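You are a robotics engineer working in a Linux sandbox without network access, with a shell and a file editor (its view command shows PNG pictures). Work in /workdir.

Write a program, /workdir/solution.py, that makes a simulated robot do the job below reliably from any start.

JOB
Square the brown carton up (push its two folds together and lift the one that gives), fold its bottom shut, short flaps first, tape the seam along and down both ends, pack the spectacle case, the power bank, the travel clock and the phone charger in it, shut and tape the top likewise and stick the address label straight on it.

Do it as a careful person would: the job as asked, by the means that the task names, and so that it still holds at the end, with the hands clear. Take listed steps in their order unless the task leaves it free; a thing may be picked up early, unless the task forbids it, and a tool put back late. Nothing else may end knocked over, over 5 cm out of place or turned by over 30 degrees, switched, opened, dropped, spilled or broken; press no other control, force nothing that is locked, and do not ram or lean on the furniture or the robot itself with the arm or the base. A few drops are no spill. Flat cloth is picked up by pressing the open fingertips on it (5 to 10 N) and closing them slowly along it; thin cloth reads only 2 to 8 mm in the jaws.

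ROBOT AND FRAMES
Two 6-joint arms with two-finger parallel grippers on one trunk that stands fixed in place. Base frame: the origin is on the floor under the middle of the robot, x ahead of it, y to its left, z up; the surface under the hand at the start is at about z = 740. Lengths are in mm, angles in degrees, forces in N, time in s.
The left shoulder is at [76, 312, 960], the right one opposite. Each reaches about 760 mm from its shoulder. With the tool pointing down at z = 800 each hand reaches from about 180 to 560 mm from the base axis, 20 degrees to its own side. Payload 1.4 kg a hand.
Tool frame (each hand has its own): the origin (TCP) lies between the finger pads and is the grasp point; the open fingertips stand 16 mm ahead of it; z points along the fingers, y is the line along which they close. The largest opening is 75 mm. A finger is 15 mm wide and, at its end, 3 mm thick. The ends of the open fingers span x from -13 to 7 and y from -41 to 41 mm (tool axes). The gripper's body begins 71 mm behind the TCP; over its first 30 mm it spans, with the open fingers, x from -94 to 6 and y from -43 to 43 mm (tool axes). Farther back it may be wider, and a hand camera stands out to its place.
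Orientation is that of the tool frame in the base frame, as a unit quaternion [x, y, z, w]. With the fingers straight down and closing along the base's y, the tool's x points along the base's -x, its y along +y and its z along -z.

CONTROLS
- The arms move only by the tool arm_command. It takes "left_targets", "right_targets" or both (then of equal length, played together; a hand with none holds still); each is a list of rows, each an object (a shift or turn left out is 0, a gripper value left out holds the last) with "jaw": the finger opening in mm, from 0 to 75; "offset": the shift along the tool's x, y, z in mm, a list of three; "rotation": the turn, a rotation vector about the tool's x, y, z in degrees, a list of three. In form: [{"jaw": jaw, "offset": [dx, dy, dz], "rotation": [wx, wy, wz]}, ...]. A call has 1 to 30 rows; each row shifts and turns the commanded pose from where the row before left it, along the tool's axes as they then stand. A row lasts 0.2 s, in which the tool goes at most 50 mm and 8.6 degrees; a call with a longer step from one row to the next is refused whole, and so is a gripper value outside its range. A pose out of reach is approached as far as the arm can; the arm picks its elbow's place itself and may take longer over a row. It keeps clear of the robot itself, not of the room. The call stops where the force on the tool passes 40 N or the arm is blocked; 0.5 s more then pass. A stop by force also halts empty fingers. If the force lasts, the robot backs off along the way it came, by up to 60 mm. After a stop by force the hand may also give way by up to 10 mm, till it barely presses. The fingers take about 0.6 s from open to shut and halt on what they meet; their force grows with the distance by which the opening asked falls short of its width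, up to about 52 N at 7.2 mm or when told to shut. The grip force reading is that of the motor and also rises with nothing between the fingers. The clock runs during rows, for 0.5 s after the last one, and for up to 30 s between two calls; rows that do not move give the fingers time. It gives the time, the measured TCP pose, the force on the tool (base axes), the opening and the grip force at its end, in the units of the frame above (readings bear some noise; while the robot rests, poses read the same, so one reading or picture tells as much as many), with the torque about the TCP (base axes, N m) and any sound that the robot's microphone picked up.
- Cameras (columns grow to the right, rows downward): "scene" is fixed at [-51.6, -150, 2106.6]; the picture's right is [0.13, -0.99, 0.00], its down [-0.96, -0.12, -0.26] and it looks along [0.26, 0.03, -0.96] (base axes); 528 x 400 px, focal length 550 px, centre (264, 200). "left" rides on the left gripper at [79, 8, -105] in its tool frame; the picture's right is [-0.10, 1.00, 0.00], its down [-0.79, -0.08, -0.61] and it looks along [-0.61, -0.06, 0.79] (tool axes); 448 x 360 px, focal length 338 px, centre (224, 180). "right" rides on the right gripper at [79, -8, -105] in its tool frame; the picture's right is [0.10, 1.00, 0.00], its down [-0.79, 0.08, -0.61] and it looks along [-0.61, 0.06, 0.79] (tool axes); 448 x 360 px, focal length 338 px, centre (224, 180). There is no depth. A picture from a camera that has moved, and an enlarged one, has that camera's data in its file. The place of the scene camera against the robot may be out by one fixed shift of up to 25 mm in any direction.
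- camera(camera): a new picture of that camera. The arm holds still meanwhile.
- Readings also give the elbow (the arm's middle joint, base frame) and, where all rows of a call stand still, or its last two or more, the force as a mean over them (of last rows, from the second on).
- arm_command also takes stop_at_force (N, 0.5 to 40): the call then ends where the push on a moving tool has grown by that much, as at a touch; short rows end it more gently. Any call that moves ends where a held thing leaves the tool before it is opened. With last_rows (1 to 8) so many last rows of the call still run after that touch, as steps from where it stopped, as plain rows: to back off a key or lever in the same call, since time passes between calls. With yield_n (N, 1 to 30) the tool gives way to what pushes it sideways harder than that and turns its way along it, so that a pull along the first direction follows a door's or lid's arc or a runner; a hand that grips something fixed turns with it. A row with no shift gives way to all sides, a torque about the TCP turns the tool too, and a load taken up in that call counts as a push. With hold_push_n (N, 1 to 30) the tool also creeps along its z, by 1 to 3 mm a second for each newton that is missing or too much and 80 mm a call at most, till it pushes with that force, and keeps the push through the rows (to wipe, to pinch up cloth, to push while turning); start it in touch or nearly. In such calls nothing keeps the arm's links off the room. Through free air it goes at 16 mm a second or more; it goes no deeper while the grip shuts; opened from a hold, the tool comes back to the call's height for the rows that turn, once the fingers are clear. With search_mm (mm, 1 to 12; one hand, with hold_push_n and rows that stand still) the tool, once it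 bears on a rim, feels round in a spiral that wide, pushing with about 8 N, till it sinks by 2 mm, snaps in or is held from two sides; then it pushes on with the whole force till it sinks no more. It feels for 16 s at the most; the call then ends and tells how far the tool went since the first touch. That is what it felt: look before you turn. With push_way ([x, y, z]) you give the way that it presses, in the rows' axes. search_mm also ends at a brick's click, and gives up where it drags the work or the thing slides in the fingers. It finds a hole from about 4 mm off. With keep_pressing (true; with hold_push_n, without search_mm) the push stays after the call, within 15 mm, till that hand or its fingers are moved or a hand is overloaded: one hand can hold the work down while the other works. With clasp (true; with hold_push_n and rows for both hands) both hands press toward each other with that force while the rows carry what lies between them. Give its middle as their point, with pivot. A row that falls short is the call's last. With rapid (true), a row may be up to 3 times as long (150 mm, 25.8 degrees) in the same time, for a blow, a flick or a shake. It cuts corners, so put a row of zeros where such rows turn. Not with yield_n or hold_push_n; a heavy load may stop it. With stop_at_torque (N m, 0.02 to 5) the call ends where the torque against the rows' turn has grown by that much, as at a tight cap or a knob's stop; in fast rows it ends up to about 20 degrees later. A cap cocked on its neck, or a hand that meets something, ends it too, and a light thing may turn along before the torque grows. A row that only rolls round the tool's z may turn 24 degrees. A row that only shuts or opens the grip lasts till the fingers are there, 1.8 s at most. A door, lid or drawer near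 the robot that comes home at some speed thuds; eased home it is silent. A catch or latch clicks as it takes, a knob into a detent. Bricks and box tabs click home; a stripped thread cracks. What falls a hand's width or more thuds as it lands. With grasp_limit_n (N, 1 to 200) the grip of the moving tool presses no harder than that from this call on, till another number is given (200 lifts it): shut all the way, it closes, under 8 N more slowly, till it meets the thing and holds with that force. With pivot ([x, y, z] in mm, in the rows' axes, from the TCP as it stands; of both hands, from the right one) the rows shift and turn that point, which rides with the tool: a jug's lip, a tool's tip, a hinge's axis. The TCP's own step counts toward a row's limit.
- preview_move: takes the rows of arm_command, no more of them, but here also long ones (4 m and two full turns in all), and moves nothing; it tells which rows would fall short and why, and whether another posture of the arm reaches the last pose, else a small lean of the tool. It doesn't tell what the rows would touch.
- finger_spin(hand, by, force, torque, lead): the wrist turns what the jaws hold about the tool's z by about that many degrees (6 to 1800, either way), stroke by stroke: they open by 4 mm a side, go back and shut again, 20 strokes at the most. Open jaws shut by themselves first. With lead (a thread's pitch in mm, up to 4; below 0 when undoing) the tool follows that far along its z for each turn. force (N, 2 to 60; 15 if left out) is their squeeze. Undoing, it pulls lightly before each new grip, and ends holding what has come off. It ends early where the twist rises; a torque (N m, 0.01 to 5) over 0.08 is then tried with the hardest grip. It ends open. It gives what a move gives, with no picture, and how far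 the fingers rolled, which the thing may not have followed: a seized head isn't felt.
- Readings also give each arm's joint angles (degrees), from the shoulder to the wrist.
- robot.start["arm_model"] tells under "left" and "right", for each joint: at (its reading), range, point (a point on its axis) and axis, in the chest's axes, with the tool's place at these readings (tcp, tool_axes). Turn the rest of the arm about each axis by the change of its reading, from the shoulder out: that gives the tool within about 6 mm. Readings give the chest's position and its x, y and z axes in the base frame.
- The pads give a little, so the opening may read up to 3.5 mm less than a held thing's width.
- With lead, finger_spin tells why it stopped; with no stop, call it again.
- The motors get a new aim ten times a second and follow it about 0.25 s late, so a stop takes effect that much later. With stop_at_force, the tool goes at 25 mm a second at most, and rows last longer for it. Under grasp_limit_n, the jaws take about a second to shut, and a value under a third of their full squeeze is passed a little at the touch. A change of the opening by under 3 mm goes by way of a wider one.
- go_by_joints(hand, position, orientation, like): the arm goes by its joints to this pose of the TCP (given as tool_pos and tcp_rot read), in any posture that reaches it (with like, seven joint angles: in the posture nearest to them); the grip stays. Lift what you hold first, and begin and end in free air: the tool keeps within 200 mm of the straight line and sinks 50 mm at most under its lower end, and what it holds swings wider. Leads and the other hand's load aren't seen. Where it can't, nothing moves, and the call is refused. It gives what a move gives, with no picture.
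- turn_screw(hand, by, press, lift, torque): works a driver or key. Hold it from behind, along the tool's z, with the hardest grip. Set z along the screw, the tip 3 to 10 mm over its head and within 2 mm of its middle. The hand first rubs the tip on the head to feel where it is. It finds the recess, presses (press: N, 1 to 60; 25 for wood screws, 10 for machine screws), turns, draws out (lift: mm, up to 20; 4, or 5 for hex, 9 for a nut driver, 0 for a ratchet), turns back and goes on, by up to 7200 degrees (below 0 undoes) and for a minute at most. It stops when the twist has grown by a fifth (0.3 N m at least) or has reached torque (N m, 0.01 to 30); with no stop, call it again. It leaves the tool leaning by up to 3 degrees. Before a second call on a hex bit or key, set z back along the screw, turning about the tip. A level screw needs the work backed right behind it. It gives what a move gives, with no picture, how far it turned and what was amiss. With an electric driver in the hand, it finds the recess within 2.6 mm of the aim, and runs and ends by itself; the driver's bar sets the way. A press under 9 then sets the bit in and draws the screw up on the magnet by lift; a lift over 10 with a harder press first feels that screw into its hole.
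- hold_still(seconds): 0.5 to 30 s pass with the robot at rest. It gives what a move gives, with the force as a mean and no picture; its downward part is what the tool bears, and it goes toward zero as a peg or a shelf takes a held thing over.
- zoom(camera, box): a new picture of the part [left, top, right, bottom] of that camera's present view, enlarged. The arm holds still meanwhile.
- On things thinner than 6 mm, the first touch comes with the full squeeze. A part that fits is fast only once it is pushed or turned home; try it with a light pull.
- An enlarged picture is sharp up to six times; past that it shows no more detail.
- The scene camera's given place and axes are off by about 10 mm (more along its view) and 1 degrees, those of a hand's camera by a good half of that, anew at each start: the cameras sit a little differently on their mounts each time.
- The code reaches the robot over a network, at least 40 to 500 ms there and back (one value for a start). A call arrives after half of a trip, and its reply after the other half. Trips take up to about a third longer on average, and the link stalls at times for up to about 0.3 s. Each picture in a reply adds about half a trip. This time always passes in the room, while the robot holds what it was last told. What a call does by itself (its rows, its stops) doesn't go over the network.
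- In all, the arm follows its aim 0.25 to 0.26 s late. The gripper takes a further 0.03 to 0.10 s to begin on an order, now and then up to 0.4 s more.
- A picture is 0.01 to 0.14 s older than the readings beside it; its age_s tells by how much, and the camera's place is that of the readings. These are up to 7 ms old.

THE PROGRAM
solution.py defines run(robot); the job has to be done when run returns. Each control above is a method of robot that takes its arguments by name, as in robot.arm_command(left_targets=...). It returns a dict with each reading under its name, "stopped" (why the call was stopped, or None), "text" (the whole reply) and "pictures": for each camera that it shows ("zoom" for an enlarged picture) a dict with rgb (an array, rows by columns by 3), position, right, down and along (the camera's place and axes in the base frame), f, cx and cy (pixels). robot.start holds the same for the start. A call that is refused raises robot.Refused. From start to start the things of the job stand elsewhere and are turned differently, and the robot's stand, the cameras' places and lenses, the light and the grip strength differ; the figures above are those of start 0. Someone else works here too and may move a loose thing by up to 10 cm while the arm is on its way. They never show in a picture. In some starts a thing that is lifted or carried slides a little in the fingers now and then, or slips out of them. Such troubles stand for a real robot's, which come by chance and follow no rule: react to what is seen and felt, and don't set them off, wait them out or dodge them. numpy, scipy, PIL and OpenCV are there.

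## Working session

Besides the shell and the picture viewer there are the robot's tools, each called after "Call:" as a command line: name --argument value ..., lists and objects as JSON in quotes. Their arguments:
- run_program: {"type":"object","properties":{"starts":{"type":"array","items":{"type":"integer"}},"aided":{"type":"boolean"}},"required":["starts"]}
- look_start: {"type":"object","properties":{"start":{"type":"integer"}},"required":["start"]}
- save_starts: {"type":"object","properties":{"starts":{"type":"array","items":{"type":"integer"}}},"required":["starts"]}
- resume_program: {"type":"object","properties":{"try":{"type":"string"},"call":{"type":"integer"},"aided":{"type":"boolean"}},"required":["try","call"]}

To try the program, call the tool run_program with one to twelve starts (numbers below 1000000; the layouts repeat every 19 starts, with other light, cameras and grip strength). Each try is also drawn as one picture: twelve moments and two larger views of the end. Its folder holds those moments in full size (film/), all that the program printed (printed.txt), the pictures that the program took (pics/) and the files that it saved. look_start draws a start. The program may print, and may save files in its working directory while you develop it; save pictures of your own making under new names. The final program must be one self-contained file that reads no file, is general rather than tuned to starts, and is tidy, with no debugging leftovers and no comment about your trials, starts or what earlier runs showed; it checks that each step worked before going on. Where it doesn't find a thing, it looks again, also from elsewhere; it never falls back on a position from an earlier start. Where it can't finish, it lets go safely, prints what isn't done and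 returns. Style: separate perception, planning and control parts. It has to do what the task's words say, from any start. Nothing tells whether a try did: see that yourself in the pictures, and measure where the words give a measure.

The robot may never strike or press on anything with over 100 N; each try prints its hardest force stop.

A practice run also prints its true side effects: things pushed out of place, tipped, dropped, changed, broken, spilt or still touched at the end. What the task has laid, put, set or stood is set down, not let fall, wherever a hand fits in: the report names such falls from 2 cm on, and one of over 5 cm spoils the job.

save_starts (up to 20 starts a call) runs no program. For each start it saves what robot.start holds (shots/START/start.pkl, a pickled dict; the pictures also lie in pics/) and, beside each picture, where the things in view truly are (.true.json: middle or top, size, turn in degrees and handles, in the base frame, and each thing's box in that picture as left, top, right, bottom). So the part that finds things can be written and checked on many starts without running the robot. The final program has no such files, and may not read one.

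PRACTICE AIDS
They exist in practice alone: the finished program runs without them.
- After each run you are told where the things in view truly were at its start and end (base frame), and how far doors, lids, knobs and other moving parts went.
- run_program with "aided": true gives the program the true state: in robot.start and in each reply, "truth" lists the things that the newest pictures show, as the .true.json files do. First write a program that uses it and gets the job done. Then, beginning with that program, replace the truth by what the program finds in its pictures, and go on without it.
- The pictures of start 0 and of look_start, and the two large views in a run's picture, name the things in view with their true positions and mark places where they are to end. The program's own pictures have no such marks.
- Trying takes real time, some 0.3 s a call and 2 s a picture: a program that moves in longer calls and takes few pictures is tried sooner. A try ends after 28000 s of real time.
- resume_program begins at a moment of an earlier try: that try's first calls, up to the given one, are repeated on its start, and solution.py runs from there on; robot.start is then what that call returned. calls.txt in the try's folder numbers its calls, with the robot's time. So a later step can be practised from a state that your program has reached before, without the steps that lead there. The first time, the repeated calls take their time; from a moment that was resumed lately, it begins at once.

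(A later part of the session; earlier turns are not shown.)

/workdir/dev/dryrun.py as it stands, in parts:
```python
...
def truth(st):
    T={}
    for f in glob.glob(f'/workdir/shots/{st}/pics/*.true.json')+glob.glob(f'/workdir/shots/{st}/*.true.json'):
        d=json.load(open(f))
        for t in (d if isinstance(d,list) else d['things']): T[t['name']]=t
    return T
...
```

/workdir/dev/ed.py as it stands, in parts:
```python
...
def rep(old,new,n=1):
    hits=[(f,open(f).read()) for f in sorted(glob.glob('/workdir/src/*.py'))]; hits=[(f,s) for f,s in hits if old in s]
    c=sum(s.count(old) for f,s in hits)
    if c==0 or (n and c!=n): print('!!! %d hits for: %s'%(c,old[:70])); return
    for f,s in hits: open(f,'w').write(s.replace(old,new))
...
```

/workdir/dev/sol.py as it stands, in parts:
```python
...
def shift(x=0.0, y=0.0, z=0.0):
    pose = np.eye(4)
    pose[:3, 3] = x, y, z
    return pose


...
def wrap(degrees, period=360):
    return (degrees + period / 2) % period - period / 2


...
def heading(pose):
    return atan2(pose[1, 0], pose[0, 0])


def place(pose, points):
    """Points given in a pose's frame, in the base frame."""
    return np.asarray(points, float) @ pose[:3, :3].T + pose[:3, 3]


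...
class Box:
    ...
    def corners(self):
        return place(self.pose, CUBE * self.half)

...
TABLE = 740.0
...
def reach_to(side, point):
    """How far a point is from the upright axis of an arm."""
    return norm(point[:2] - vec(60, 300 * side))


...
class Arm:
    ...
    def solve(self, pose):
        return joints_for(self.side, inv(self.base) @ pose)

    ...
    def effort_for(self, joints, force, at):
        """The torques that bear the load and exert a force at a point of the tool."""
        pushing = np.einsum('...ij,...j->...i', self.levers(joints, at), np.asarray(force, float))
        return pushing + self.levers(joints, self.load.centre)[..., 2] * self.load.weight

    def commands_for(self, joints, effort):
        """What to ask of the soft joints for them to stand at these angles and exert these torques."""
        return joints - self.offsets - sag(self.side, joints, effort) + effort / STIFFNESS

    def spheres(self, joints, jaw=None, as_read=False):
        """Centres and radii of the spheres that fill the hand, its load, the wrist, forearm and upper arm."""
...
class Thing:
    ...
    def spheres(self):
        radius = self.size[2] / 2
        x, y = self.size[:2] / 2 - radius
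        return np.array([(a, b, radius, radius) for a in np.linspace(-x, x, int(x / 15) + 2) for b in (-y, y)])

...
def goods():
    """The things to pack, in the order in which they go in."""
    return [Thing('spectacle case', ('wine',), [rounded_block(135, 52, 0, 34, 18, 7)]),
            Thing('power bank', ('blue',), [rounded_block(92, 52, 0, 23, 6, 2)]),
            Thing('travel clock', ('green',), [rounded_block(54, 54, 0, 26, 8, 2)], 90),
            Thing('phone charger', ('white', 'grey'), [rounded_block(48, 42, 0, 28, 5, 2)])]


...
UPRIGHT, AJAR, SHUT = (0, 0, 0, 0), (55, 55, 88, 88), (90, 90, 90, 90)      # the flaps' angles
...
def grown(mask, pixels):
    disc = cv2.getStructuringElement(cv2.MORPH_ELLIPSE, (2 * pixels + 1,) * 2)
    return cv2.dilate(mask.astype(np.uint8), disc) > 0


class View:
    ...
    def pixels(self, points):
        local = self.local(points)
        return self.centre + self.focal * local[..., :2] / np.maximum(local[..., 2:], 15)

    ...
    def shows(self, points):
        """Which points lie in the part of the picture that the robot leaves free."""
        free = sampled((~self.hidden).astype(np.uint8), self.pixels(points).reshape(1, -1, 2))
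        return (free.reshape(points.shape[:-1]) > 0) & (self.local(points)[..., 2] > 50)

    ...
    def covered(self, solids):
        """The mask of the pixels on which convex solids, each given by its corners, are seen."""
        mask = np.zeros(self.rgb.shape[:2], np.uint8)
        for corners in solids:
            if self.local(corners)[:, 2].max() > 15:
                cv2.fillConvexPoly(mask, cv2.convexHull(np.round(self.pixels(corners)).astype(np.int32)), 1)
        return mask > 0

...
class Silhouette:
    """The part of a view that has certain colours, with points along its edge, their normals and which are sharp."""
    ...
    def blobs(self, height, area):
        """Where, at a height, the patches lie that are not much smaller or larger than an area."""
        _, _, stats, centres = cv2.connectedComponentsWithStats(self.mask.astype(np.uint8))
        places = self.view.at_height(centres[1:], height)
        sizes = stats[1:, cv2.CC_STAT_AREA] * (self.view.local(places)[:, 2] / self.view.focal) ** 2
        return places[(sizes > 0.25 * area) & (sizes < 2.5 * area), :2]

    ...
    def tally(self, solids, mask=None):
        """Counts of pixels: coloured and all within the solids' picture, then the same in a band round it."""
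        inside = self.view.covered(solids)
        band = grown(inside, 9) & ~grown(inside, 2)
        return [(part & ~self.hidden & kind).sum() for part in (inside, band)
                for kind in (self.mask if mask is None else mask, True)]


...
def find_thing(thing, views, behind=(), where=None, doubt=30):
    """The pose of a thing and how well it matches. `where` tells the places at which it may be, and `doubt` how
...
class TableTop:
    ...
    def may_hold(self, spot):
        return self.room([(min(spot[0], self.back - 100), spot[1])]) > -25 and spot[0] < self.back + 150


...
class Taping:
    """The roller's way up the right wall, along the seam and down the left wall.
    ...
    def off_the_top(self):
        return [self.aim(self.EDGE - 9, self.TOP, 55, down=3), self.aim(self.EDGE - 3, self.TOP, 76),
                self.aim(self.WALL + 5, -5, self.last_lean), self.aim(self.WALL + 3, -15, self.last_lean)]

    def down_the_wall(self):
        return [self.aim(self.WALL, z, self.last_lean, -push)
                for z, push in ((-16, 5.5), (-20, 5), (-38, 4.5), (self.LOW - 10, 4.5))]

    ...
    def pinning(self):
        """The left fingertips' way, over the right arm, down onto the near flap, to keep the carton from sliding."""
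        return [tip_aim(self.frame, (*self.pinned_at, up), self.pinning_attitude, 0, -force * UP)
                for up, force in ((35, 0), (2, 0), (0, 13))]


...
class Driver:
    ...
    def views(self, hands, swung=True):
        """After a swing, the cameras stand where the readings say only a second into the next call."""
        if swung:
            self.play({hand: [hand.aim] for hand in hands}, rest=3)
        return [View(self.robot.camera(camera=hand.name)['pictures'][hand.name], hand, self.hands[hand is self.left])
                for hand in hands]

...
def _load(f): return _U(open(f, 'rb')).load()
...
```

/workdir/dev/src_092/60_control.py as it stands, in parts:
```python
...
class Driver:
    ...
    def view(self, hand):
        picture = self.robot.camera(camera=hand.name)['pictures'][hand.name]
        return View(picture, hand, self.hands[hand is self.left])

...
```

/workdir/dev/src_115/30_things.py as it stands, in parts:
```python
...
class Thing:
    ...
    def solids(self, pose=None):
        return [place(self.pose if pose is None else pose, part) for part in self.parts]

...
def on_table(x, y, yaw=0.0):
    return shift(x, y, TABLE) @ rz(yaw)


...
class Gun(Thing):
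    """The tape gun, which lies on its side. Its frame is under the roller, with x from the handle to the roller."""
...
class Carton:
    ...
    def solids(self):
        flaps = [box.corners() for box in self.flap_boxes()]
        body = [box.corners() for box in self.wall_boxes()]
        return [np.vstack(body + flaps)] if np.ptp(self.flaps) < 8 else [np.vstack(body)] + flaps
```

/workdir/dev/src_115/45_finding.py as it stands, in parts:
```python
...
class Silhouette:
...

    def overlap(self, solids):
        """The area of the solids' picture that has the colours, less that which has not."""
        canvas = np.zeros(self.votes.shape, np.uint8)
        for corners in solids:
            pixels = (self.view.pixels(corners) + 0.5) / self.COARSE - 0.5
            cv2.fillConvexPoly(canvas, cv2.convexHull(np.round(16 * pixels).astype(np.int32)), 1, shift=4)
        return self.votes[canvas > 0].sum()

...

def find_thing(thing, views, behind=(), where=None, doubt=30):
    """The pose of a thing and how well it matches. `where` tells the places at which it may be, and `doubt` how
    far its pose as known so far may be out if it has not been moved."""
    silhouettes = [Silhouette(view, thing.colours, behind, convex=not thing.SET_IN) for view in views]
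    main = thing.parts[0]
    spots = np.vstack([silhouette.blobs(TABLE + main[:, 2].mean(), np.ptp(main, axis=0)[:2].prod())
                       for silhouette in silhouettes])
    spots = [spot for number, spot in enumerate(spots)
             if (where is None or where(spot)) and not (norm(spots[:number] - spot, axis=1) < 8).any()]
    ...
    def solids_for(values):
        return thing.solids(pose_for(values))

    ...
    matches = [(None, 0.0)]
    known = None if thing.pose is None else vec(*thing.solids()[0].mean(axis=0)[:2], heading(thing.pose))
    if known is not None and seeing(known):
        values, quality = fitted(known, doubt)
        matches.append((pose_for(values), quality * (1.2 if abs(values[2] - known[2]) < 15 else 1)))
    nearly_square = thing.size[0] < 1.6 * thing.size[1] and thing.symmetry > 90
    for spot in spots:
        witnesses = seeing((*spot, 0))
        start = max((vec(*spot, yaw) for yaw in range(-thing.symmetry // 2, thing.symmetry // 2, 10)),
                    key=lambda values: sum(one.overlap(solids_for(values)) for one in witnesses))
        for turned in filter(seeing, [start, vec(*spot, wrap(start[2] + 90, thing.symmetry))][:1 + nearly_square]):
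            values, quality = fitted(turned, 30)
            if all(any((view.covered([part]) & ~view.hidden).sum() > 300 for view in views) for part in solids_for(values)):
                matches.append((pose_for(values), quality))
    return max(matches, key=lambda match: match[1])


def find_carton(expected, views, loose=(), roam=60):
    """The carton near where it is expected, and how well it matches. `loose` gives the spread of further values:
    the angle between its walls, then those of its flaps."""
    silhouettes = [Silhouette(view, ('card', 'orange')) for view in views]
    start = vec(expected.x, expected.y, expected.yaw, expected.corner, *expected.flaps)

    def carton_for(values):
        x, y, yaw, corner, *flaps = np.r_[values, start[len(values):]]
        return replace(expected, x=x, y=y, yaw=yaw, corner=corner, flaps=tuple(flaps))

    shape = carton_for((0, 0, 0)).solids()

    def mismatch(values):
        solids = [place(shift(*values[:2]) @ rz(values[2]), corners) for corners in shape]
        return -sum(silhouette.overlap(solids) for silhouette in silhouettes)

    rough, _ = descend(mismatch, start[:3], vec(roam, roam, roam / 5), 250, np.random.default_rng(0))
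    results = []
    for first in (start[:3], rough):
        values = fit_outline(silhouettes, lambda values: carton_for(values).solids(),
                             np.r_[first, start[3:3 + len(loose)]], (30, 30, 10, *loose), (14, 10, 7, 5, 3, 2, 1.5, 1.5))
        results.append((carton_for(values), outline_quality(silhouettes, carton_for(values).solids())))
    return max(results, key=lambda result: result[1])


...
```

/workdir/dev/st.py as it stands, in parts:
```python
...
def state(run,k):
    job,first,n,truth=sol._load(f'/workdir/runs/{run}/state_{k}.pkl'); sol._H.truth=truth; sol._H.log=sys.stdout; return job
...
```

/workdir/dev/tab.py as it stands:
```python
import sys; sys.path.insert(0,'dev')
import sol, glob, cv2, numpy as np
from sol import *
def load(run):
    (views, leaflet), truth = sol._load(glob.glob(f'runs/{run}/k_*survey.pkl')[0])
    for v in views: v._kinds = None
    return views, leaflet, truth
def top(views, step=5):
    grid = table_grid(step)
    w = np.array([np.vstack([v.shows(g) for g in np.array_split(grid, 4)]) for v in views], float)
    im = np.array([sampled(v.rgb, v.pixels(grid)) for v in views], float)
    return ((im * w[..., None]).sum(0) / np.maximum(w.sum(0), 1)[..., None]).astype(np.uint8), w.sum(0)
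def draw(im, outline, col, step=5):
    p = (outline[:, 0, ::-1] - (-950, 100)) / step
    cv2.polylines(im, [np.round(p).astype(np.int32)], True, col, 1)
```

```bash
cd /workdir && dev/s 115 156 240 305 200 | cut -c1-210
```

```text
240 arm r[430,-640,831] w74 
# 241 spot tape gun 0.9 472,-619/23 err 2.4,-3.9/-0.8
242 arm r[431,-644,800] w56 
243 arm r[431,-644,761] w56 
244 arm r[435,-642,758] w56 
# 244 grasp [ 1.2 0.7 -1.3]
# 245 spot tape gun 0.9 473,-619/23 err 2.9,-4.3/-0.8
246 arm r[438,-642,759] w22 
247 arm r[436,-639,828] w22 
248 arm r[458,-602,1034] w22 
249 arm r[439,-443,1010] w22 
250 arm r[439,-386,1011] w22 
251 arm r[439,-386,1006] w22 
252 arm r[439,-387,1008] w22 
253 arm r[436,-371,1014] w22 !! heard: rip
254 arm r[436,-372,1049] w22 !! heard: rip
# 254 roll [ -4.3 -120.4 -2.5] [-4.3 4.9 -0.5] rr 
255 arm r[432,-280,1112] w22 
# 255 roll [ -4. -96.2 17.8] [-4. 1.2 -0.2] 
256 arm r[435,-280,1108] w22 
257 arm r[434,-280,1112] w22 
258 arm r[433,-169,1097] w22 !! heard: rip, rip, rip
# 258 roll [-2.2 23.2 8.9] [-2.2 0.2 -3.1] rrr 
259 arm l[402,1,979] w36 
260 arm l[267,396,1024] w36 
261 arm r[428,106,1068] w22 !! heard: rip, rip, rip
# 261 roll [-1.4 88. 7.2] [-4.3 -3.4 -4.8] rrr 
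262 arm r[434,205,962] w22 !! heard: rip
# 262 edge [-2.6 -1.1 5.4]
263 arm r[434,205,962] w22 
# 263 roll [ 7. 127.3 -13.9] [-2.6 -1.1 4.5] r 
264 arm l[350,-139,986] w0 !! left hand out of reach, approached as far as the arm can: row 21 (row 21: the arm would meet the other arm; short by 4.0 mm and 0.0 degrees)
265 arm l[350,-139,986] w0 !! left hand out of reach, approached as far as the arm can: row 1 (row 1: the arm would meet the other arm; short by 9.0 mm and 0.0 degrees)
# 265 lead l 116/15 [ 0 5 12 -2 3 0]
266 arm l[350,-139,986] w0 !! left hand out of reach, approached as far as the arm can: row 1 (row 1: the arm would meet the other arm; short by 3.0 mm and 0.0 degrees)
# 266 lead l 116/15 [ 0 5 12 -2 3 0]
267 arm l[350,-139,986] w0 !! left hand out of reach, approached as far as the arm can: row 1 (row 1: the arm would meet the other arm; short by 5.0 mm and 0.0 degrees)
# 267 lead l 116/15 [ 0 5 12 -2 3 0]
268 arm l[350,-139,985] w0 !! left hand out of reach, approached as far as the arm can: row 1 (row 1: the arm would meet the other arm; short by 6.0 mm and 0.0 degrees)
# 268 lead l 116/15 [ 0 5 12 -2 3 0]
# 268 SETBACK an arm fell short of its way | <lambda>:2844 tape:2619 lay_strip:2659 move:1866
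269 arm r[434,205,961] w22 
270 arm l[350,-137,1007] w0 r[434,204,959] w22 
271 arm l[368,-123,1053] w0 !! left hand out of reach, approached as far as the arm can: row 9 (row 9: the arm can't take that pose from this posture; short by 9.0 mm and 0.0 degrees)
272 arm l[363,-115,1043] w0 !! left hand out of reach, approached as far as the arm can: row 2 (row 2: the arm can't take that pose from this posture; short by 5.0 mm and 2.0 degrees)
273 arm r[435,203,963] w22 !! right hand out of reach, approached as far as the arm can: row 4 (row 4: the arm would meet the other arm; short by 3.0 mm and 0.0 degrees) | stopped in row 4 (left hand)
# 273 lead r 61/1 [ 0 -5 -2 2 0 -5]
# 273 SETBACK stopped in row 4 (left hand): the arm was blocked (arm near the other arm); the commanded pose is now the measured one | recover:2223 withdraw:2209 edge_away:2214 move:1866
274 arm r[435,203,963] w22 
275 arm l[362,-121,1045] w0 r[435,203,964] w22 
276 arm r[434,201,1060] w22 
277 arm l[356,-107,1054] w0 !! left hand out of reach, approached as far as the arm can: row 3 (row 3: the arm would meet the other arm; short by 7.0 mm and 0.0 degrees)
278 arm l[356,-107,1054] w0 !! left hand out of reach, approached as far as the arm can: row 1 (row 1: the arm would meet the other arm; short by 7.0 mm and 0.0 degrees)
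279 arm l[356,-107,1054] w0 !! left hand out of reach, approached as far as the arm can: row 1 (row 1: the arm would meet the other arm; short by 7.0 mm and 0.0 degrees)
280 arm r[440,202,972] w22 !! right hand out of reach, approached as far as the arm can: row 4 (row 4: the arm would meet the other arm; short by 13.0 mm and 2.0 degrees) | stopped in row 4 (left hand
# 280 lead r 89/11 [ -1 -12 8 -10 0 -3]
# 280 SETBACK stopped in row 4 (left hand): the arm was blocked (arm near the other arm); the commanded pose is now the measured one | recover:2223 withdraw:2209 edge_away:2214 move:1866
281 arm r[440,202,966] w22 
282 arm l[358,-128,1044] w0 r[436,190,911] w22 
283 arm r[435,188,998] w22 !! heard: snap
284 arm l[359,-124,1049] w0 !! left hand out of reach, approached as far as the arm can: row 2 (row 2: the arm would meet the other arm; short by 9.0 mm and 0.0 degrees) | the left upper arm leant on 
285 arm l[359,-124,1046] w0 !! left hand out of reach, approached as far as the arm can: row 1 (row 1: the arm would meet the other arm; short by 7.0 mm and 0.0 degrees)
286 arm l[359,-124,1046] w0 !! left hand out of reach, approached as far as the arm can: row 1 (row 1: the arm would meet the other arm; short by 8.0 mm and 0.0 degrees)
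287 arm r[436,188,1000] w22 !! right hand out of reach, approached as far as the arm can: row 1 (row 1: the arm would meet the other arm; short by 29.0 mm and 1.0 degrees)
288 arm l[358,-125,1046] w0 !! left hand out of reach, approached as far as the arm can: row 1 (row 1: the arm would meet the other arm; short by 24.0 mm and 1.0 degrees)
289 arm r[436,187,1000] w22 !! right hand out of reach, approached as far as the arm can: row 1 (row 1: the arm would meet the other arm; short by 29.0 mm and 1.0 degrees)
290 arm l[361,-129,1045] w0 !! left hand out of reach, approached as far as the arm can: row 2 (row 2: the arm would meet the other arm; short by 27.0 mm and 2.0 degrees)
# 290 lead l 535/30 [-77 -60 75 -1 -5 -60]
291 arm l[361,-139,1045] w0 !! left hand out of reach, approached as far as the arm can: row 1 (row 1: the arm would meet the other arm; short by 17.0 mm and 1.0 degrees)
292 arm l[361,-124,1038] w0 !! left hand out of reach, approached as far as the arm can: row 4 (row 4: the arm would meet the other arm; short by 7.0 mm and 0.0 degrees)
293 arm l[337,340,1060] w0 !! left hand out of reach, approached as far as the arm can: row 19 (row 19: the arm would meet the other arm; short by 31.0 mm and 4.0 degrees)
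# 293 lead l 98/11 [-17 -3 8 8 -5 -18]
294 arm l[337,340,1060] w0 !! left hand out of reach, approached as far as the arm can: row 1 (row 1: the arm would meet the other arm; short by 28.0 mm and 1.0 degrees)
295 go_ l[339,365,1071] w0 
296 arm l[267,395,1024] w0 
297 go_ r[434,187,989] w22 
298 arm r[465,-183,1313] w22 
299 arm r[364,-470,1330] w22 
300 arm r[436,-649,848] w22 
301 arm r[431,-645,831] w22 
302 arm r[433,-648,778] w22 
303 arm r[434,-649,760] w22 
# 303 set down [-0.5 -2.8 5. ] 21.8
304 arm r[433,-648,760] w22 
305 arm r[433,-648,760] w56 
```

```bash
cd /workdir && sed -n '/^class Gun/,/^LENGTH/p' src/30_things.py; dev/g 115 156 "taping|hold |leant" 330 | head; for d in runs/11[025]_start*; do grep -h "^# [0-9]* taping" $d/log.txt | sed "s/^/${d##*start} /" | cut -c1-200; done | awk '{ if ($0 ~ /Garms/ || $0 ~ /arms/) print }' | head -30; dev/py <<'EOF'
import cv2, numpy as np
ims=[];ks=[]
pal=np.array([(120,200,230),(40,90,150),(150,150,150),(255,255,255),(0,140,255),(0,0,255),(90,0,130),(255,0,0),(0,200,0),(20,40,80),(0,0,0)],np.uint8)
(views,leaflet),truth=sol._load('runs/115_start157/k_0079_survey.pkl')
t=truth['red tape gun']; print(t['centre'],t['yaw'])
g=sol.Gun(); P=sol.on_table(*t['centre'][:2],t['yaw'])@sol.shift(141.5,-51)
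vs=[(v,None) for v in views if v.shows(np.vstack(g.solids(P))).mean()>0.2][:2]
for k in (103,106):
    (th, views, behind, pose), truth = sol._load(f'runs/115_start157/k_{k:04d}_spot.pkl')
    vs.append((views[0],pose))
for v,pose in vs:
    s=sol.Silhouette(v,th.colours,[])
    im=pal[v._kinds]; im[s.hidden]//=2
    if pose is not None:
        for c in g.solids(pose): cv2.polylines(im,[cv2.convexHull(v.pixels(c).astype(np.int32))],True,(0,255,0),1)
    im[s.mask&sol.grown(~s.mask,1)]=(255,255,0)
    ims.append(v.rgb[...,::-1]); ks.append(im)
cv2.imwrite('v/a.png', cv2.resize(np.vstack([np.hstack(ims),np.hstack(ks)]),None,fx=0.85,fy=0.85,interpolation=cv2.INTER_AREA))
EOF
```

```text
class Gun(Thing):
    """The tape gun, which lies on its side. Its frame is under the roller, with x from the handle to the roller."""

    SIDES = (-1,)
    MIDDLE = 29.0       # the height of its middle plane as it lies
    ROLLER, ROLLER_RADIUS = vec(1, 4, MIDDLE), 12.0
    JAW = 56.0
    ROLL = (-106, 60)
    WEIGHT, MASS_CENTRE = 3.7, (-125, 48, MIDDLE)
    SPHERES = vec(0, 0, MIDDLE, 0) + ([(0, 0, z, 13) for z in (-15, 0, 15)] + [(-35, 15, 0, 26), (-160, 65, -20, 15)]
                                      + [(-106 + 27 * cos(a), 60 + 27 * sin(a), 0, 32) for a in range(0, 360, 60)]
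                                      + [(x, 30, 0, 17) for x in range(-170, -296, -22)])

    def __init__(self):
        hub = rounded_block(74, 74, 55, 56, 37, centre=self.ROLL)
        handle = place(shift(-230, 29.5) @ rz(2.2), rounded_block(130, 24, 13, 45, 5, 4))
        super().__init__('tape gun', ('red',), [hub, handle], 360)
        self.width, self.jaw = 24.0, self.JAW

    def spheres(self):
        return self.SPHERES

    def boxes(self, pose=None):
        pose = self.pose if pose is None else pose
        roll = [Box(pose @ shift(*self.ROLL, 28) @ rz(angle), vec(52, 22, 28)) for angle in range(0, 180, 45)]
        return roll + [Box(pose @ shift(-25, 10, 28), vec(38, 23, 28)), super().boxes(pose)[1]]


LENGTH, WIDTH, CARD = 220.0, 150.0, 3.4         # inside the carton, and the thickness of its card
# 229 hold {tilt=42.0} 0.0 
# 231 hold [0.2 -0.6 -4.1] bbf:55 carton 340,-118,866 y-90 t90 fbf:53 lw:92
# 232 hold [-6. 3.2 -6.4] bbf:77 carton 340,-118,866 y-90 t90 fbf:71 lw:92
# 233 hold [-7. 2.9 -6. ] bbf:90 carton 341,-117,866 y-90 t90 fbf:90 lw:92
# 234 hold [-6.5 2.9 1.4] bbf:90 carton 341,-117,866 y-90 t90 fbf:90 lw:92
# 237 taping {tilt=2.6 last_lean=82.2 drift=4.4 x=-53.5 y=-14.6 yaw=-58.1 pitch=-24.0 roll=41.5} 1.7 
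284 arm l[359,-124,1049] w0 bbf:90 carton 341,-117,866 y-90 t90 fbf:90 lw:92 !! left hand out of reach, approached as far as the arm can: row 2 (row 2: the arm would meet the other arm; short by 9.0 mm and 0.0 degrees) | the left upper arm leant on something, up to 5 N
# 315 hold {tilt=42.0} 0.0 
# 317 hold [-0.6 -1. -6.2] bbf:90 carton 341,-117,866 y-90 t90 fbf:90 lw:92
# 318 hold [-8.7 11.2 -18.3] bbf:90 carton 342,-117,866 y-90 t90 fbf:90 lw:92
129 # 263 taping {tilt=5.3 last_lean=87.2 drift=6.8 x=-56.6 y=-10.7 yaw=-81.3 pitch=-36.4 roll=52.8} 5.8 Garms3=11
129 # 558 taping {tilt=10.0 last_lean=84.3 drift=12.6 x=-56.6 y=1.0 yaw=-81.1 pitch=-28.8 roll=14.8} 21.4 r3*J5=175 G0r5s-17=14 Garms3=9
147 # 586 taping {tilt=2.6 last_lean=78.1 drift=-0.3 x=-59.2 y=34.6 yaw=-69.4 pitch=-21.1 roll=24.1} 27.7 r5s39:s label=-3 Garms3=10
148 # 293 taping {tilt=6.5 last_lean=89.2 drift=3.9 x=-51.2 y=2.5 yaw=-87.7 pitch=-31.3 roll=18.6} 7.2 r3*J5=173 Garms3=12
148 # 620 taping {tilt=9.4 last_lean=84.7 drift=10.3 x=-55.1 y=5.2 yaw=-68.2 pitch=-24.5 roll=32.1} 13.4 r3*J5=176 G0r5s-17=15 Garms3=9
[538.0, -603.0, 769.0] 0.0
```

View /workdir/v/a.png

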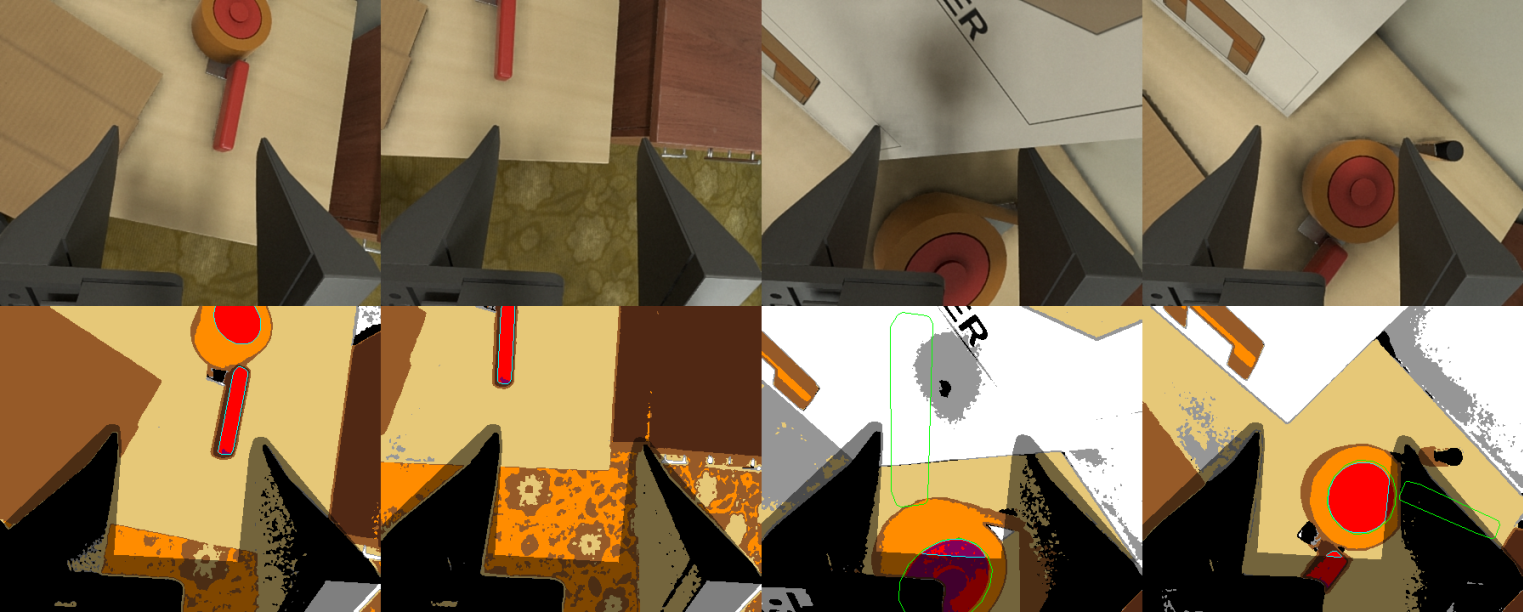

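```bash
cd /workdir && dev/py <<'EOF'
from sol import *
(views,leaflet),truth=sol._load('runs/115_start157/k_0079_survey.pkl')
t=truth['red tape gun']
g=Gun(); P=on_table(*t['centre'][:2],t['yaw'])@shift(141.5,-51)
S=[Silhouette(v,g.colours,[]) for v in views]
main=g.parts[0]
print(g.solids(P)[0].mean(0))
for k,s in enumerate(S):
    b=s.blobs(TABLE + main[:, 2].mean(), np.ptp(main, axis=0)[:2].prod())
    if len(b) or s.mask.sum()>200: print(k,s.view.arm.name,b.tolist(),[round(s.view.shows(p).mean(),2) for p in g.solids(P)], s.mask.sum(), s.tally(g.solids(P)))
job=state('115_start157',2); job=job[0] if isinstance(job,tuple) else job
mq=sol.match_quality
def m(s,so): q=mq(s,so); print('q',q,so[0].mean(0),so[1].mean(0),len(s)); return q
sol.match_quality=m
print(find_thing(g,views,[],lambda s: job.table.may_hold(s) and reach_to(-1,s)<760))
EOF
```

```text
[ 573.5 -594.   795.5]
0 left [[431.5707001739249, 238.8526132207191]] [np.float64(0.0), np.float64(0.0)] 4910 [np.int64(0), np.int64(0), np.int64(0), np.int64(0)]
5 right [] [np.float64(0.25), np.float64(0.0)] 223 [np.int64(158), np.int64(205), np.int64(18), np.int64(402)]
7 right [[560.3304380033496, -593.342591603627], [438.8530925617089, -614.2724434317959]] [np.float64(0.62), np.float64(1.0)] 3968 [np.int64(3738), np.int64(4951), np.int64(91), np.int64(3032)]
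9 right [[431.1418093357923, -618.5426020825325]] [np.float64(0.0), np.float64(0.5)] 1569 [np.int64(1569), np.int64(2317), np.int64(0), np.int64(1557)]
11 right [] [np.float64(0.0), np.float64(0.5)] 484 [np.int64(460), np.int64(674), np.int64(0), np.int64(616)]
12 left [] [np.float64(0.0), np.float64(0.0)] 937 [np.int64(0), np.int64(0), np.int64(0), np.int64(0)]
q 0.06923713509833139 [425.1 232.6 795.5] [431.1 360.1 769. ] 5
q 0.4958892254435309 [ 567.2 -591.3  795.5] [ 638.9 -485.7  769. ] 2
q 0.09574757629847302 [ 411.5 -595.   795.5] [ 538.3 -609.3  769. ] 2
q 0.2405574293587956 [ 408.  -640.2  795.5] [ 534.1 -620.3  769. ] 2
(array([[  -0.7,    0.7,    0. ,  448.3],
       [  -0.7,   -0.7,    0. , -617.7],
       [   0. ,    0. ,    1. ,  740. ],
       [   0. ,    0. ,    0. ,    1. ]]), np.float64(0.4958892254435309))
```

```bash
cd /workdir && python3 - <<'EOF'
import sys; sys.path.insert(0,'dev')
from ed import *
s=open('src/45_finding.py').read()
open('/tmp/old_find.py','w').write(s[s.index('def find_thing'):s.index('def find_carton')].replace('def find_thing','def old_find'))
rep('''    def overlap(self, solids):
        """The area of the solids' picture that has the colours, less that which has not."""''','''    def overlap(self, solids, against=1.0):
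        """The area of the solids' picture that has the colours, less a share of that which has not."""''')
rep("return self.votes[canvas > 0].sum()","return np.maximum(self.votes[canvas > 0], -against).sum()")
rep('''range(-thing.symmetry // 2, thing.symmetry // 2, 10)),
                    key=lambda values: sum(one.overlap(solids_for(values)) for one in witnesses))''','''range(-thing.symmetry // 2, thing.symmetry // 2, 5)),
                    key=lambda values: sum(one.overlap(solids_for(values), 0.3) for one in witnesses))''')
rep('''            if all(any((view.covered([part]) & ~view.hidden).sum() > 300 for view in views) for part in solids_for(values)):
''','''            if all(any(one.tally([part])[0] > 250 for one in silhouettes) for part in solids_for(values)):
''')
EOF
./build.sh "dict()"; cat > /tmp/t4.py <<'EOF'
import sys,time,re; sys.path.insert(0,'dev')
from tab import *
exec(open('/tmp/old_find.py').read(), vars(sol))
part=int(sys.argv[1]); out=[]
def err(th,p,truth):
    t=truth.get(th.name) or truth.get('red '+th.name)
    if p is None or t is None: return 999,999
    return norm(place(p,(-141.5,51,0) if 'gun' in th.name else (0,0,0))[:2]-t['centre'][:2]), abs(wrap(heading(p)-t['yaw']-90*('gun' not in th.name),th.symmetry))
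def both(tag,th,views,behind,where,truth):
    r=[]
    for f in (sol.old_find,find_thing):
        p,q=f(th,views,behind,where); r+=[q,*err(th,p,truth)]
    out.append((tag,th.name,*r))
for d in sorted(glob.glob('runs/11*_start*')+glob.glob('runs/10[78]_start*'))[part::2]:
    try: log=open(d+'/log.txt').read(); views,leaflet,truth=load(d[5:])
    except: continue
    tb=None
    for th in (Gun(),*goods()[:3]):
        both(d[5:]+' S',th,views,[leaflet.corners()]*('red' not in th.colours),lambda s: min(reach_to(k,s) for k in th.SIDES)<760 and -900<s[1]<420,truth)
    for m in list(re.finditer(r'# (\d+) spot (\w+)',log))[6:]:
        if d<'runs/112' and m[2]!='tape': continue
        try: (th, views, behind, pose), truth = sol._load(f'{d}/k_{int(m[1]):04d}_spot.pkl')
        except Exception as e: continue
        if len(views)>1: continue
        both(d[5:]+' '+m[1],th,views,behind,lambda s: norm(s-th.solids()[0].mean(0)[:2])<200,truth)
import pickle; pickle.dump(out,open(f'/tmp/o{part}.pkl','wb'))
EOF
cat > /tmp/t5.py <<'EOF'
import pickle,numpy as np
o=pickle.load(open('/tmp/o0.pkl','rb'))+pickle.load(open('/tmp/o1.pkl','rb'))
print(len(o))
def kind(q,e,a): return 'miss' if q<0.45 else 'ok' if e<25 and a<12 else 'turn' if e<25 else 'FALSE'
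from collections import Counter
print(Counter((kind(*x[2:5]),kind(*x[5:8])) for x in o))
for x in o:
    if (kind(*x[2:5])!=kind(*x[5:8]) or kind(*x[5:8])!='ok') and 'charger' not in x[1] and '112_start14' not in x[0]: print(x[0],x[1],'%.2f %.0f %.0f | %.2f %.0f %.0f'%x[2:])
EOF
time (python3 /tmp/t4.py 0 & python3 /tmp/t4.py 1; wait); python3 /tmp/t5.py
```

```text
1248
Counter({('ok', 'ok'): 1160, ('miss', 'miss'): 59, ('FALSE', 'FALSE'): 23, ('turn', 'turn'): 3, ('ok', 'turn'): 1, ('ok', 'FALSE'): 1, ('FALSE', 'ok'): 1})
108_start60 809 tape gun 0.89 61 2 | 0.89 61 2
108_start70 124 tape gun 1.07 38 2 | 1.07 38 2
110_start108 S tape gun 0.26 90 148 | 0.26 90 148
110_start108 154 tape gun 1.01 32 0 | 1.01 32 0
110_start108 721 tape gun 1.08 30 2 | 1.08 30 2
110_start117 151 tape gun 1.04 38 1 | 1.04 38 1
112_start133 648 address label 0.00 999 999 | 0.00 999 999
112_start155 726 address label 0.00 999 999 | 0.00 999 999
115_start146 128 tape gun 0.95 46 1 | 0.95 46 1
115_start146 247 tape gun 1.00 35 2 | 1.00 35 2
115_start146 268 tape gun 0.94 40 3 | 0.94 40 3
115_start146 686 address label 0.04 124 3 | 0.04 124 3
115_start146 723 tape gun 1.08 31 2 | 1.08 31 2
115_start148 687 address label 0.01 129 1 | 0.01 129 1
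115_start151 610 address label 0.00 999 999 | 0.00 999 999
115_start156 726 address label 0.00 999 999 | 0.00 999 999
115_start156 756 tape gun 0.99 29 0 | 0.99 29 0
115_start158 631 address label 0.00 999 999 | 0.00 999 999
107_start36 133 tape gun 0.59 83 2 | 0.59 83 2
107_start36 671 tape gun 0.81 60 0 | 0.81 60 0
107_start43 104 tape gun 0.62 75 2 | 0.62 75 2
107_start43 636 tape gun 0.67 72 2 | 0.67 72 2
107_start51 127 tape gun 1.02 40 2 | 1.02 40 2
110_start118 124 tape gun 0.90 48 2 | 0.90 48 2
110_start118 634 tape gun 0.92 48 1 | 0.92 48 1
110_start127 128 tape gun 0.99 38 1 | 0.99 38 1
110_start127 145 tape gun 0.21 113 2 | 0.21 113 2
110_start127 148 tape gun 0.00 999 999 | 0.00 999 999
110_start127 151 tape gun 0.00 999 999 | 0.00 999 999
110_start127 154 tape gun 0.00 999 999 | 0.00 999 999
110_start127 782 tape gun 1.05 38 2 | 1.05 38 2
112_start131 366 spectacle case 0.64 25 1 | 0.64 25 1
112_start131 705 address label 0.01 102 2 | 0.01 102 2
112_start135 618 address label 0.00 999 999 | 0.00 999 999
115_start143 665 address label 0.00 999 999 | 0.00 999 999
115_start147 664 address label 0.00 999 999 | 0.00 999 999
115_start149 617 address label 0.00 999 999 | 0.00 999 999
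115_start153 682 address label 0.06 139 1 | 0.06 139 1
115_start157 S tape gun 0.50 65 138 | 0.71 5 1
115_start157 103 tape gun 0.11 71 136 | 0.11 71 136
115_start157 106 tape gun 0.87 56 105 | 0.56 68 139
real	1m8.433s
user	2m6.396s
sys	0m3.230s
```

```bash
cd /workdir && sed -n '/^class Taping/,/^class Slot/p' src/55_movements.py; sed -n '/def guard_gap/,/def strain/p;/def arm_gap/,/def [b-z]/p' src/50_planning.py;  sed -n '/def route/,$p' src/50_planning.py
```

```text
class Taping:
    """The roller's way up the right wall, along the seam and down the left wall.

    The soft arm cannot press on an edge without slipping off it, so the roller rounds each edge as its push fades.
    """

    SETTINGS = dict(tilt=(4, 5), last_lean=(82, 6), drift=(5, 5),
                    x=(-55, 8), y=(10, 35), yaw=(-68, 25), pitch=(-30, 12), roll=(25, 35))
    GRIP = gun_grip(4, turned=True)
    STANDING = ry(90) @ rx(180)         # the gun with its roller down and the roll to the right
    EDGE = LENGTH / 2 + CARD
    WALL, TOP, LOW = EDGE + Gun.ROLLER_RADIUS, Gun.ROLLER_RADIUS, -45.0     # places of the roller's axis

    def __init__(self, carton, tilt, last_lean, drift, x, y, yaw, pitch, roll):
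        self.frame, self.grip, self.last_lean = carton.top, gun_grip(tilt, turned=True), last_lean
        self.drift = drift      # away from the robot at the left wall, where the wrist comes close to the deck
        self.pinned_at, self.pinning_attitude = (x, y), rz(yaw) @ ry(pitch) @ rz(roll) @ DOWN

    def aim(self, y, z, lean, along_seam=0.0, down=0.0):
        x = np.interp(y, (25, self.WALL, self.WALL + 4), (0, self.drift, self.drift + 7))
        gun = self.frame @ shift(x, y, z) @ rx(-lean) @ self.STANDING @ shift(*-Gun.ROLLER)
        roller = tuple(place(inv(self.grip), Gun.ROLLER))
        return Aim(gun @ self.grip, None, along(self.frame, 0, along_seam, -down), roller)

    def approach(self):
        return [self.aim(-self.WALL - off, self.LOW, -35) for off in (70, 12)]

    def up_the_wall(self):
        return [self.aim(-self.WALL, z, -35, push)
                for z, push in ((self.LOW, 0), (self.LOW, 6), (-34, 5.5), (-15, 4.5), (-5, 3), (-2, 0.5))]

    def onto_the_top(self):
        return [self.aim(2 - self.WALL, self.TOP + 2, -22), self.aim(16 - self.EDGE, self.TOP + 6, -12)]

    def first_half(self):
        """As far as is needed for the strip to keep the flaps shut."""
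        return [self.aim(y, self.TOP, lean, push, 5.5) for y, lean, push in ((22 - self.EDGE, -12, 1.0), (23, -15, 0.6))]

    def second_half(self):
        return [self.aim(self.EDGE - 22, self.TOP, 50, down=5.5)]

    def off_the_top(self):
        return [self.aim(self.EDGE - 9, self.TOP, 55, down=3), self.aim(self.EDGE - 3, self.TOP, 76),
                self.aim(self.WALL + 5, -5, self.last_lean), self.aim(self.WALL + 3, -15, self.last_lean)]

    def down_the_wall(self):
        return [self.aim(self.WALL, z, self.last_lean, -push)
                for z, push in ((-16, 5.5), (-20, 5), (-38, 4.5), (self.LOW - 10, 4.5))]

    def parting(self):
        """Draws the gun off the left wall till the tape parts."""
        return [self.aim(self.WALL + off, self.LOW - 10, lean)
                for off, lean in ((4, self.last_lean), (12, 60), (50, 40), (100, 20), (125, 10))]

    def overhead(self):
        return self.aim(-60, 70, -20)

    def pinning(self):
        """The left fingertips' way, over the right arm, down onto the near flap, to keep the carton from sliding."""
        return [tip_aim(self.frame, (*self.pinned_at, up), self.pinning_attitude, 0, -force * UP)
                for up, force in ((35, 0), (2, 0), (0, 13))]


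@dataclass
class Slot:
    def arm_gap(self, arm, joints, jaw=None, other_joints=None, other_jaw=None):
        other = self.other(arm)
        theirs = other.spheres(other.joints if other_joints is None else other_joints, other_jaw)
        return sphere_gaps(*arm.spheres(joints, jaw), *theirs) - 4

    def gap(self, arm, joints, jaw=None):
    def guard_gap(self, commands, jaws):
        """The gap that the robot's own guard sees round the commanded arms, to its body and to one another."""
        spheres = [arm.spheres(own, jaws.get(arm), as_read=True) for arm, own in commands.items()]
        gaps = [(box.distance(centres[..., :-3, :]) - radii[:-3]).min() - 6 * (box is DECK)
                for centres, radii in spheres[:len(jaws)] for box in ROBOT_BODY]
        return min(gaps + [sphere_gaps(*one, *other).min() for one, other in combinations(spheres, 2)])

    def strain(self, paths, ignore=(), touching=(), alone=False):
    def route(self, arm, goal, jaw=None):
        """Postures to pass on the way to a goal, with as much room as can be found."""
        ends = np.array([arm.joints, goal])
        end_gaps, inside = self.gap(arm, ends, jaw), self.over_table(arm, ends).min()
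        if end_gaps[1] < -12 or arm.margin(goal) < -5:
            raise Setback(f'the {arm.name} arm cannot take the pose that is needed')

        def free(joints, wanted):
            needed = np.minimum(wanted, (end_gaps - 2 + wanted / 60 * cdist(joints, ends)).min(axis=1))
            return (self.gap(arm, joints, jaw) > needed) & (self.over_table(arm, joints) > min(inside, 70) - 120 / wanted)

        def scattered(count, spread):
            shares = np.clip(self.rng.uniform(-0.3, 1.3, (count, 1)), 0, 1)
            scatter = spread * self.rng.random((count, 1)) * self.rng.normal(size=(count, 6))
            return np.clip(ends[0] + shares * (ends[1] - ends[0]) + scatter, *JOINT_RANGE + arm.offsets + [[4], [-4]])

        for search, count, spread, wanted in self.SEARCHES:
            way = search(ends, scattered(count, spread), lambda joints: free(joints, wanted))
            if way:
                return way
        raise Setback(f'the {arm.name} arm finds no free way')
```

```bash
cd /workdir && dev/py <<'EOF'
from sol import *
import glob,re
rows=[]
for d in sorted(glob.glob('runs/11[025]_start*')+glob.glob('runs/108_start*')):
    log=open(d+'/log.txt').read()
    ms=list(re.finditer(r'# (\d+) taping \{(.*?)\} ([\d.]+)',log))
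    for m in ms:
        k=8 if log.find('STEP 9',0,m.start())<0 else 17
        try: job=sol._load(f'{d}/state_{k}.pkl')[0]
        except Exception as e: continue
        s={a:float(b) for a,b in re.findall(r'(\w+)=([-\d.]+)',m[2])}
        way=Taping(replace(job.carton,flaps=SHUT),**s); L,R=job.left,job.right; R.load=job.gun.load(way.grip)
        o=[]
        for la,ra in ((way.pinning()[0],way.off_the_top()[-1]),(way.pinning()[2],way.off_the_top()[-1])):
            C=[]
            for arm,a in ((L,la),(R,ra)):
                q=arm.solve(a.pose); C.append(arm.spheres(arm.commands_for(q,arm.effort_for(q,a.force,a.at)),0 if arm is L else 22,as_read=True))
            G=cdist(C[0][0],C[1][0])-C[0][1][:,None]-C[1][1]; i,j=np.unravel_index(G.argmin(),G.shape)
            E=G[-14:,-14:]; a,b=np.unravel_index(E.argmin(),E.shape)
            o+=[round(G.min()),i-len(C[0][1]),j-len(C[1][1]),round(E.min()),a,b]
        seg=log[m.end():]; seg=seg[:seg.find('parted')] if 'parted' in seg else seg
        rows.append((o,d[5:],k,[round(s[x]) for x in ('x','y','yaw','pitch','roll')],seg.count('would meet the other')))
print(len(rows))
for r in sorted(rows,key=lambda r:r[0][0])[:14]+[r for r in rows if r[-1]]: print(*map(int,r[0]),*r[1:])
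print(np.percentile([r[3] for r in rows if r[2]==8],(0,10,50,90,100),axis=0))
EOF
```

```text
80
-8 -18 -14 93 9 5 -14 -18 -14 73 5 0 115_start156 8 [-54, -15, -58, -24, 42] 21
8 -18 -14 92 10 6 21 -18 -13 54 5 0 110_start118 8 [-55, 10, -68, -30, 25] 0
10 -18 -13 84 10 6 30 -18 -12 39 4 0 110_start113 8 [-56, 5, -72, -26, 19] 0
12 -18 -13 98 10 6 16 -18 -12 65 5 0 112_start155 8 [-55, 10, -68, -30, 25] 0
14 -18 -13 83 8 4 15 -18 -13 67 3 0 110_start108 8 [-56, -4, -67, -27, 26] 0
14 -18 -13 104 10 6 14 -18 -12 68 6 0 115_start156 8 [-55, 4, -72, -28, 22] 0
15 -18 -13 96 9 5 11 -18 -12 73 4 0 110_start127 8 [-55, 0, -64, -29, 20] 0
16 -18 -13 101 9 5 14 -18 -12 68 5 0 110_start127 8 [-57, -6, -66, -32, 20] 0
16 -18 -13 86 5 0 32 -18 -12 40 4 0 115_start153 8 [-55, 18, -69, -27, 21] 0
18 -18 -14 53 8 3 27 -12 -14 27 2 0 108_start71 8 [-54, -10, -70, -26, 44] 2
18 -18 -13 79 5 0 36 -10 -14 36 4 0 110_start136 8 [-55, 10, -68, -30, 25] 0
19 -18 -13 76 3 0 33 -11 -14 33 3 0 115_start158 8 [-56, 3, -64, -28, 22] 0
20 -18 -13 66 5 0 25 -10 -14 25 4 0 108_start57 8 [-55, 20, -73, -29, 26] 0
20 -18 -13 73 3 0 31 -11 -14 31 3 0 115_start149 8 [-55, 10, -74, -25, 27] 0
18 -18 -14 53 8 3 27 -12 -14 27 2 0 108_start71 8 [-54, -10, -70, -26, 44] 2
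42 -7 -14 42 7 0 14 -13 -14 14 1 0 112_start131 17 [-55, -4, -70, -24, 33] 1
45 -18 -7 53 2 0 16 -12 -14 16 2 0 112_start135 17 [-58, -3, -58, -23, 38] 3
51 -18 -14 52 2 0 13 -12 -14 13 2 0 115_start148 17 [-55, 5, -68, -24, 32] 3
-8 -18 -14 93 9 5 -14 -18 -14 73 5 0 115_start156 8 [-54, -15, -58, -24, 42] 21
[[-62.  -28.  -93.  -37.   10. ]
 [-57.   -9.  -80.8 -31.9  16.1]
 [-55.    3.  -71.  -28.   21.5]
 [-54.   14.9 -66.1 -26.   32.4]
 [-51.   20.  -58.  -24.   53. ]]
```

```bash
cd /workdir && grep -n -A5 "^def sphere_gaps" src/*.py; dev/f 115 156 214 238 200 | grep carton | cut -c1-120; dev/py <<'EOF'
from sol import *
import glob
job=sol._load('runs/115_start156/state_8.pkl')[0]
(_,_,_,found),_=sol._load(glob.glob('runs/115_start156/k_023*carton.pkl')[-1])
s=dict(tilt=2.6,last_lean=82.2,drift=4.4,x=-53.5,y=-14.6,yaw=-58.1,pitch=-24.0,roll=41.5)
for carton in (job.carton,found):
  for s in (s,{k:v[0] for k,v in Taping.SETTINGS.items()}, dict(tilt=2.6,last_lean=82.2,drift=4.4,x=-53.5,y=-14.6,yaw=-58.1,pitch=-24.0,roll=41.5))[1:]:
    way=Taping(replace(carton,flaps=SHUT),**s); L,R=job.left,job.right; R.load=job.gun.load(way.grip)
    for ra in (way.off_the_top()[-1],way.down_the_wall()[0]):
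      o=[]
      for la in way.pinning():
        C=[]
        for arm,a in ((L,la),(R,ra)):
            q=arm.solve(a.pose); c=arm.commands_for(q,arm.effort_for(q,a.force,a.at)); C.append(arm.spheres(c,0 if arm is L else 22,as_read=True))
        G=cdist(C[0][0],C[1][0])-C[0][1][:,None]-C[1][1]; i,j=np.unravel_index(G.argmin(),G.shape)
        o+=[round(G.min()),i-len(C[0][1]),j-len(C[1][1]),np.round(C[0][0][-18]),'|']
      print(*o,np.round(C[1][0][-14]),np.round(c))
EOF
```

```text
src/50_planning.py:5:def sphere_gaps(centres, radii, other_centres, other_radii):
src/50_planning.py-6-    """The smallest gap between two sets of spheres, for each posture."""
src/50_planning.py-7-    squares = ((centres ** 2).sum(axis=-1)[..., :, None] + (other_centres ** 2).sum(axis=-1)[..., None, :]
src/50_planning.py-8-               - 2 * centres @ np.swapaxes(other_centres, -1, -2))
src/50_planning.py-9-    return (np.sqrt(np.maximum(squares, 0)) - radii[:, None] - other_radii).min(axis=(-1, -2))
src/50_planning.py-10-
# 215 carton 0.96 413,-123/-6.8 c92.7 f[53 51 88 88] err [-1.3 -5.9 0. ] | bbf:53 c338,-112,866 y-97 t90 fbf:53
# 229 carton 0.96 415,-120/0.8 c91.8 f[53 51 88 88] err [-1.3 -5.3 0. ] | bbf:53 c340,-118,866 y-90 t90 fbf:53
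# 237 carton 0.94 416,-120/0.4 c91.8 f[90 90 90 90] err [-1.9 -5.8 0. ] | bbf:90 c341,-117,866 y-90 t90 fbf:90
4 -18 -13 [ 290.    5. 1027.] | 4 -18 -13 [290.   4. 994.] | 2 -18 -12 [276.  29. 958.] | [ 199.  -19. 1011.] [ 66.  93.   2.  -4. 169. -85.]
-3 -18 -13 [ 290.    5. 1027.] | -3 -18 -13 [290.   4. 994.] | -3 -18 -12 [276.  29. 958.] | [ 206.  -20. 1014.] [ 64.  93.   4.  -3. 175. -87.]
-8 -18 -14 [ 257.  -54. 1044.] | -14 -18 -14 [ 258.  -55. 1011.] | -14 -18 -14 [249. -36. 969.] | [ 200.  -17. 1014.] [ 66.  93.   4.  -6. 168. -86.]
-15 -18 -14 [ 257.  -54. 1044.] | -20 -18 -14 [ 258.  -55. 1011.] | -17 -18 -14 [249. -36. 969.] | [ 206.  -19. 1016.] [ 64.  92.   6.  -5. 173. -88.]
15 -18 -14 [ 276.   -7. 1027.] | 31 -18 -13 [277.  -7. 994.] | 37 -9 -14 [261.  19. 958.] | [ 186.   -0. 1065.] [ 69.  80.  30. -19. 165. -86.]
10 -18 -13 [ 276.   -7. 1027.] | 28 -18 -13 [277.  -7. 994.] | 18 -24 -32 [261.  19. 958.] | [ 194.   -2. 1073.] [ 68.  77.  36. -20. 171. -88.]
17 -18 -14 [ 252.  -69. 1045.] | 31 -18 -14 [ 253.  -70. 1012.] | 30 -12 -14 [242. -50. 968.] | [ 187.    0. 1073.] [ 69.  77.  35. -22. 164. -86.]
12 -18 -14 [ 252.  -69. 1045.] | 27 -18 -7 [ 253.  -70. 1012.] | 21 -11 -14 [242. -50. 968.] | [ 194.   -2. 1079.] [ 68.  75.  41. -23. 170. -88.]
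```

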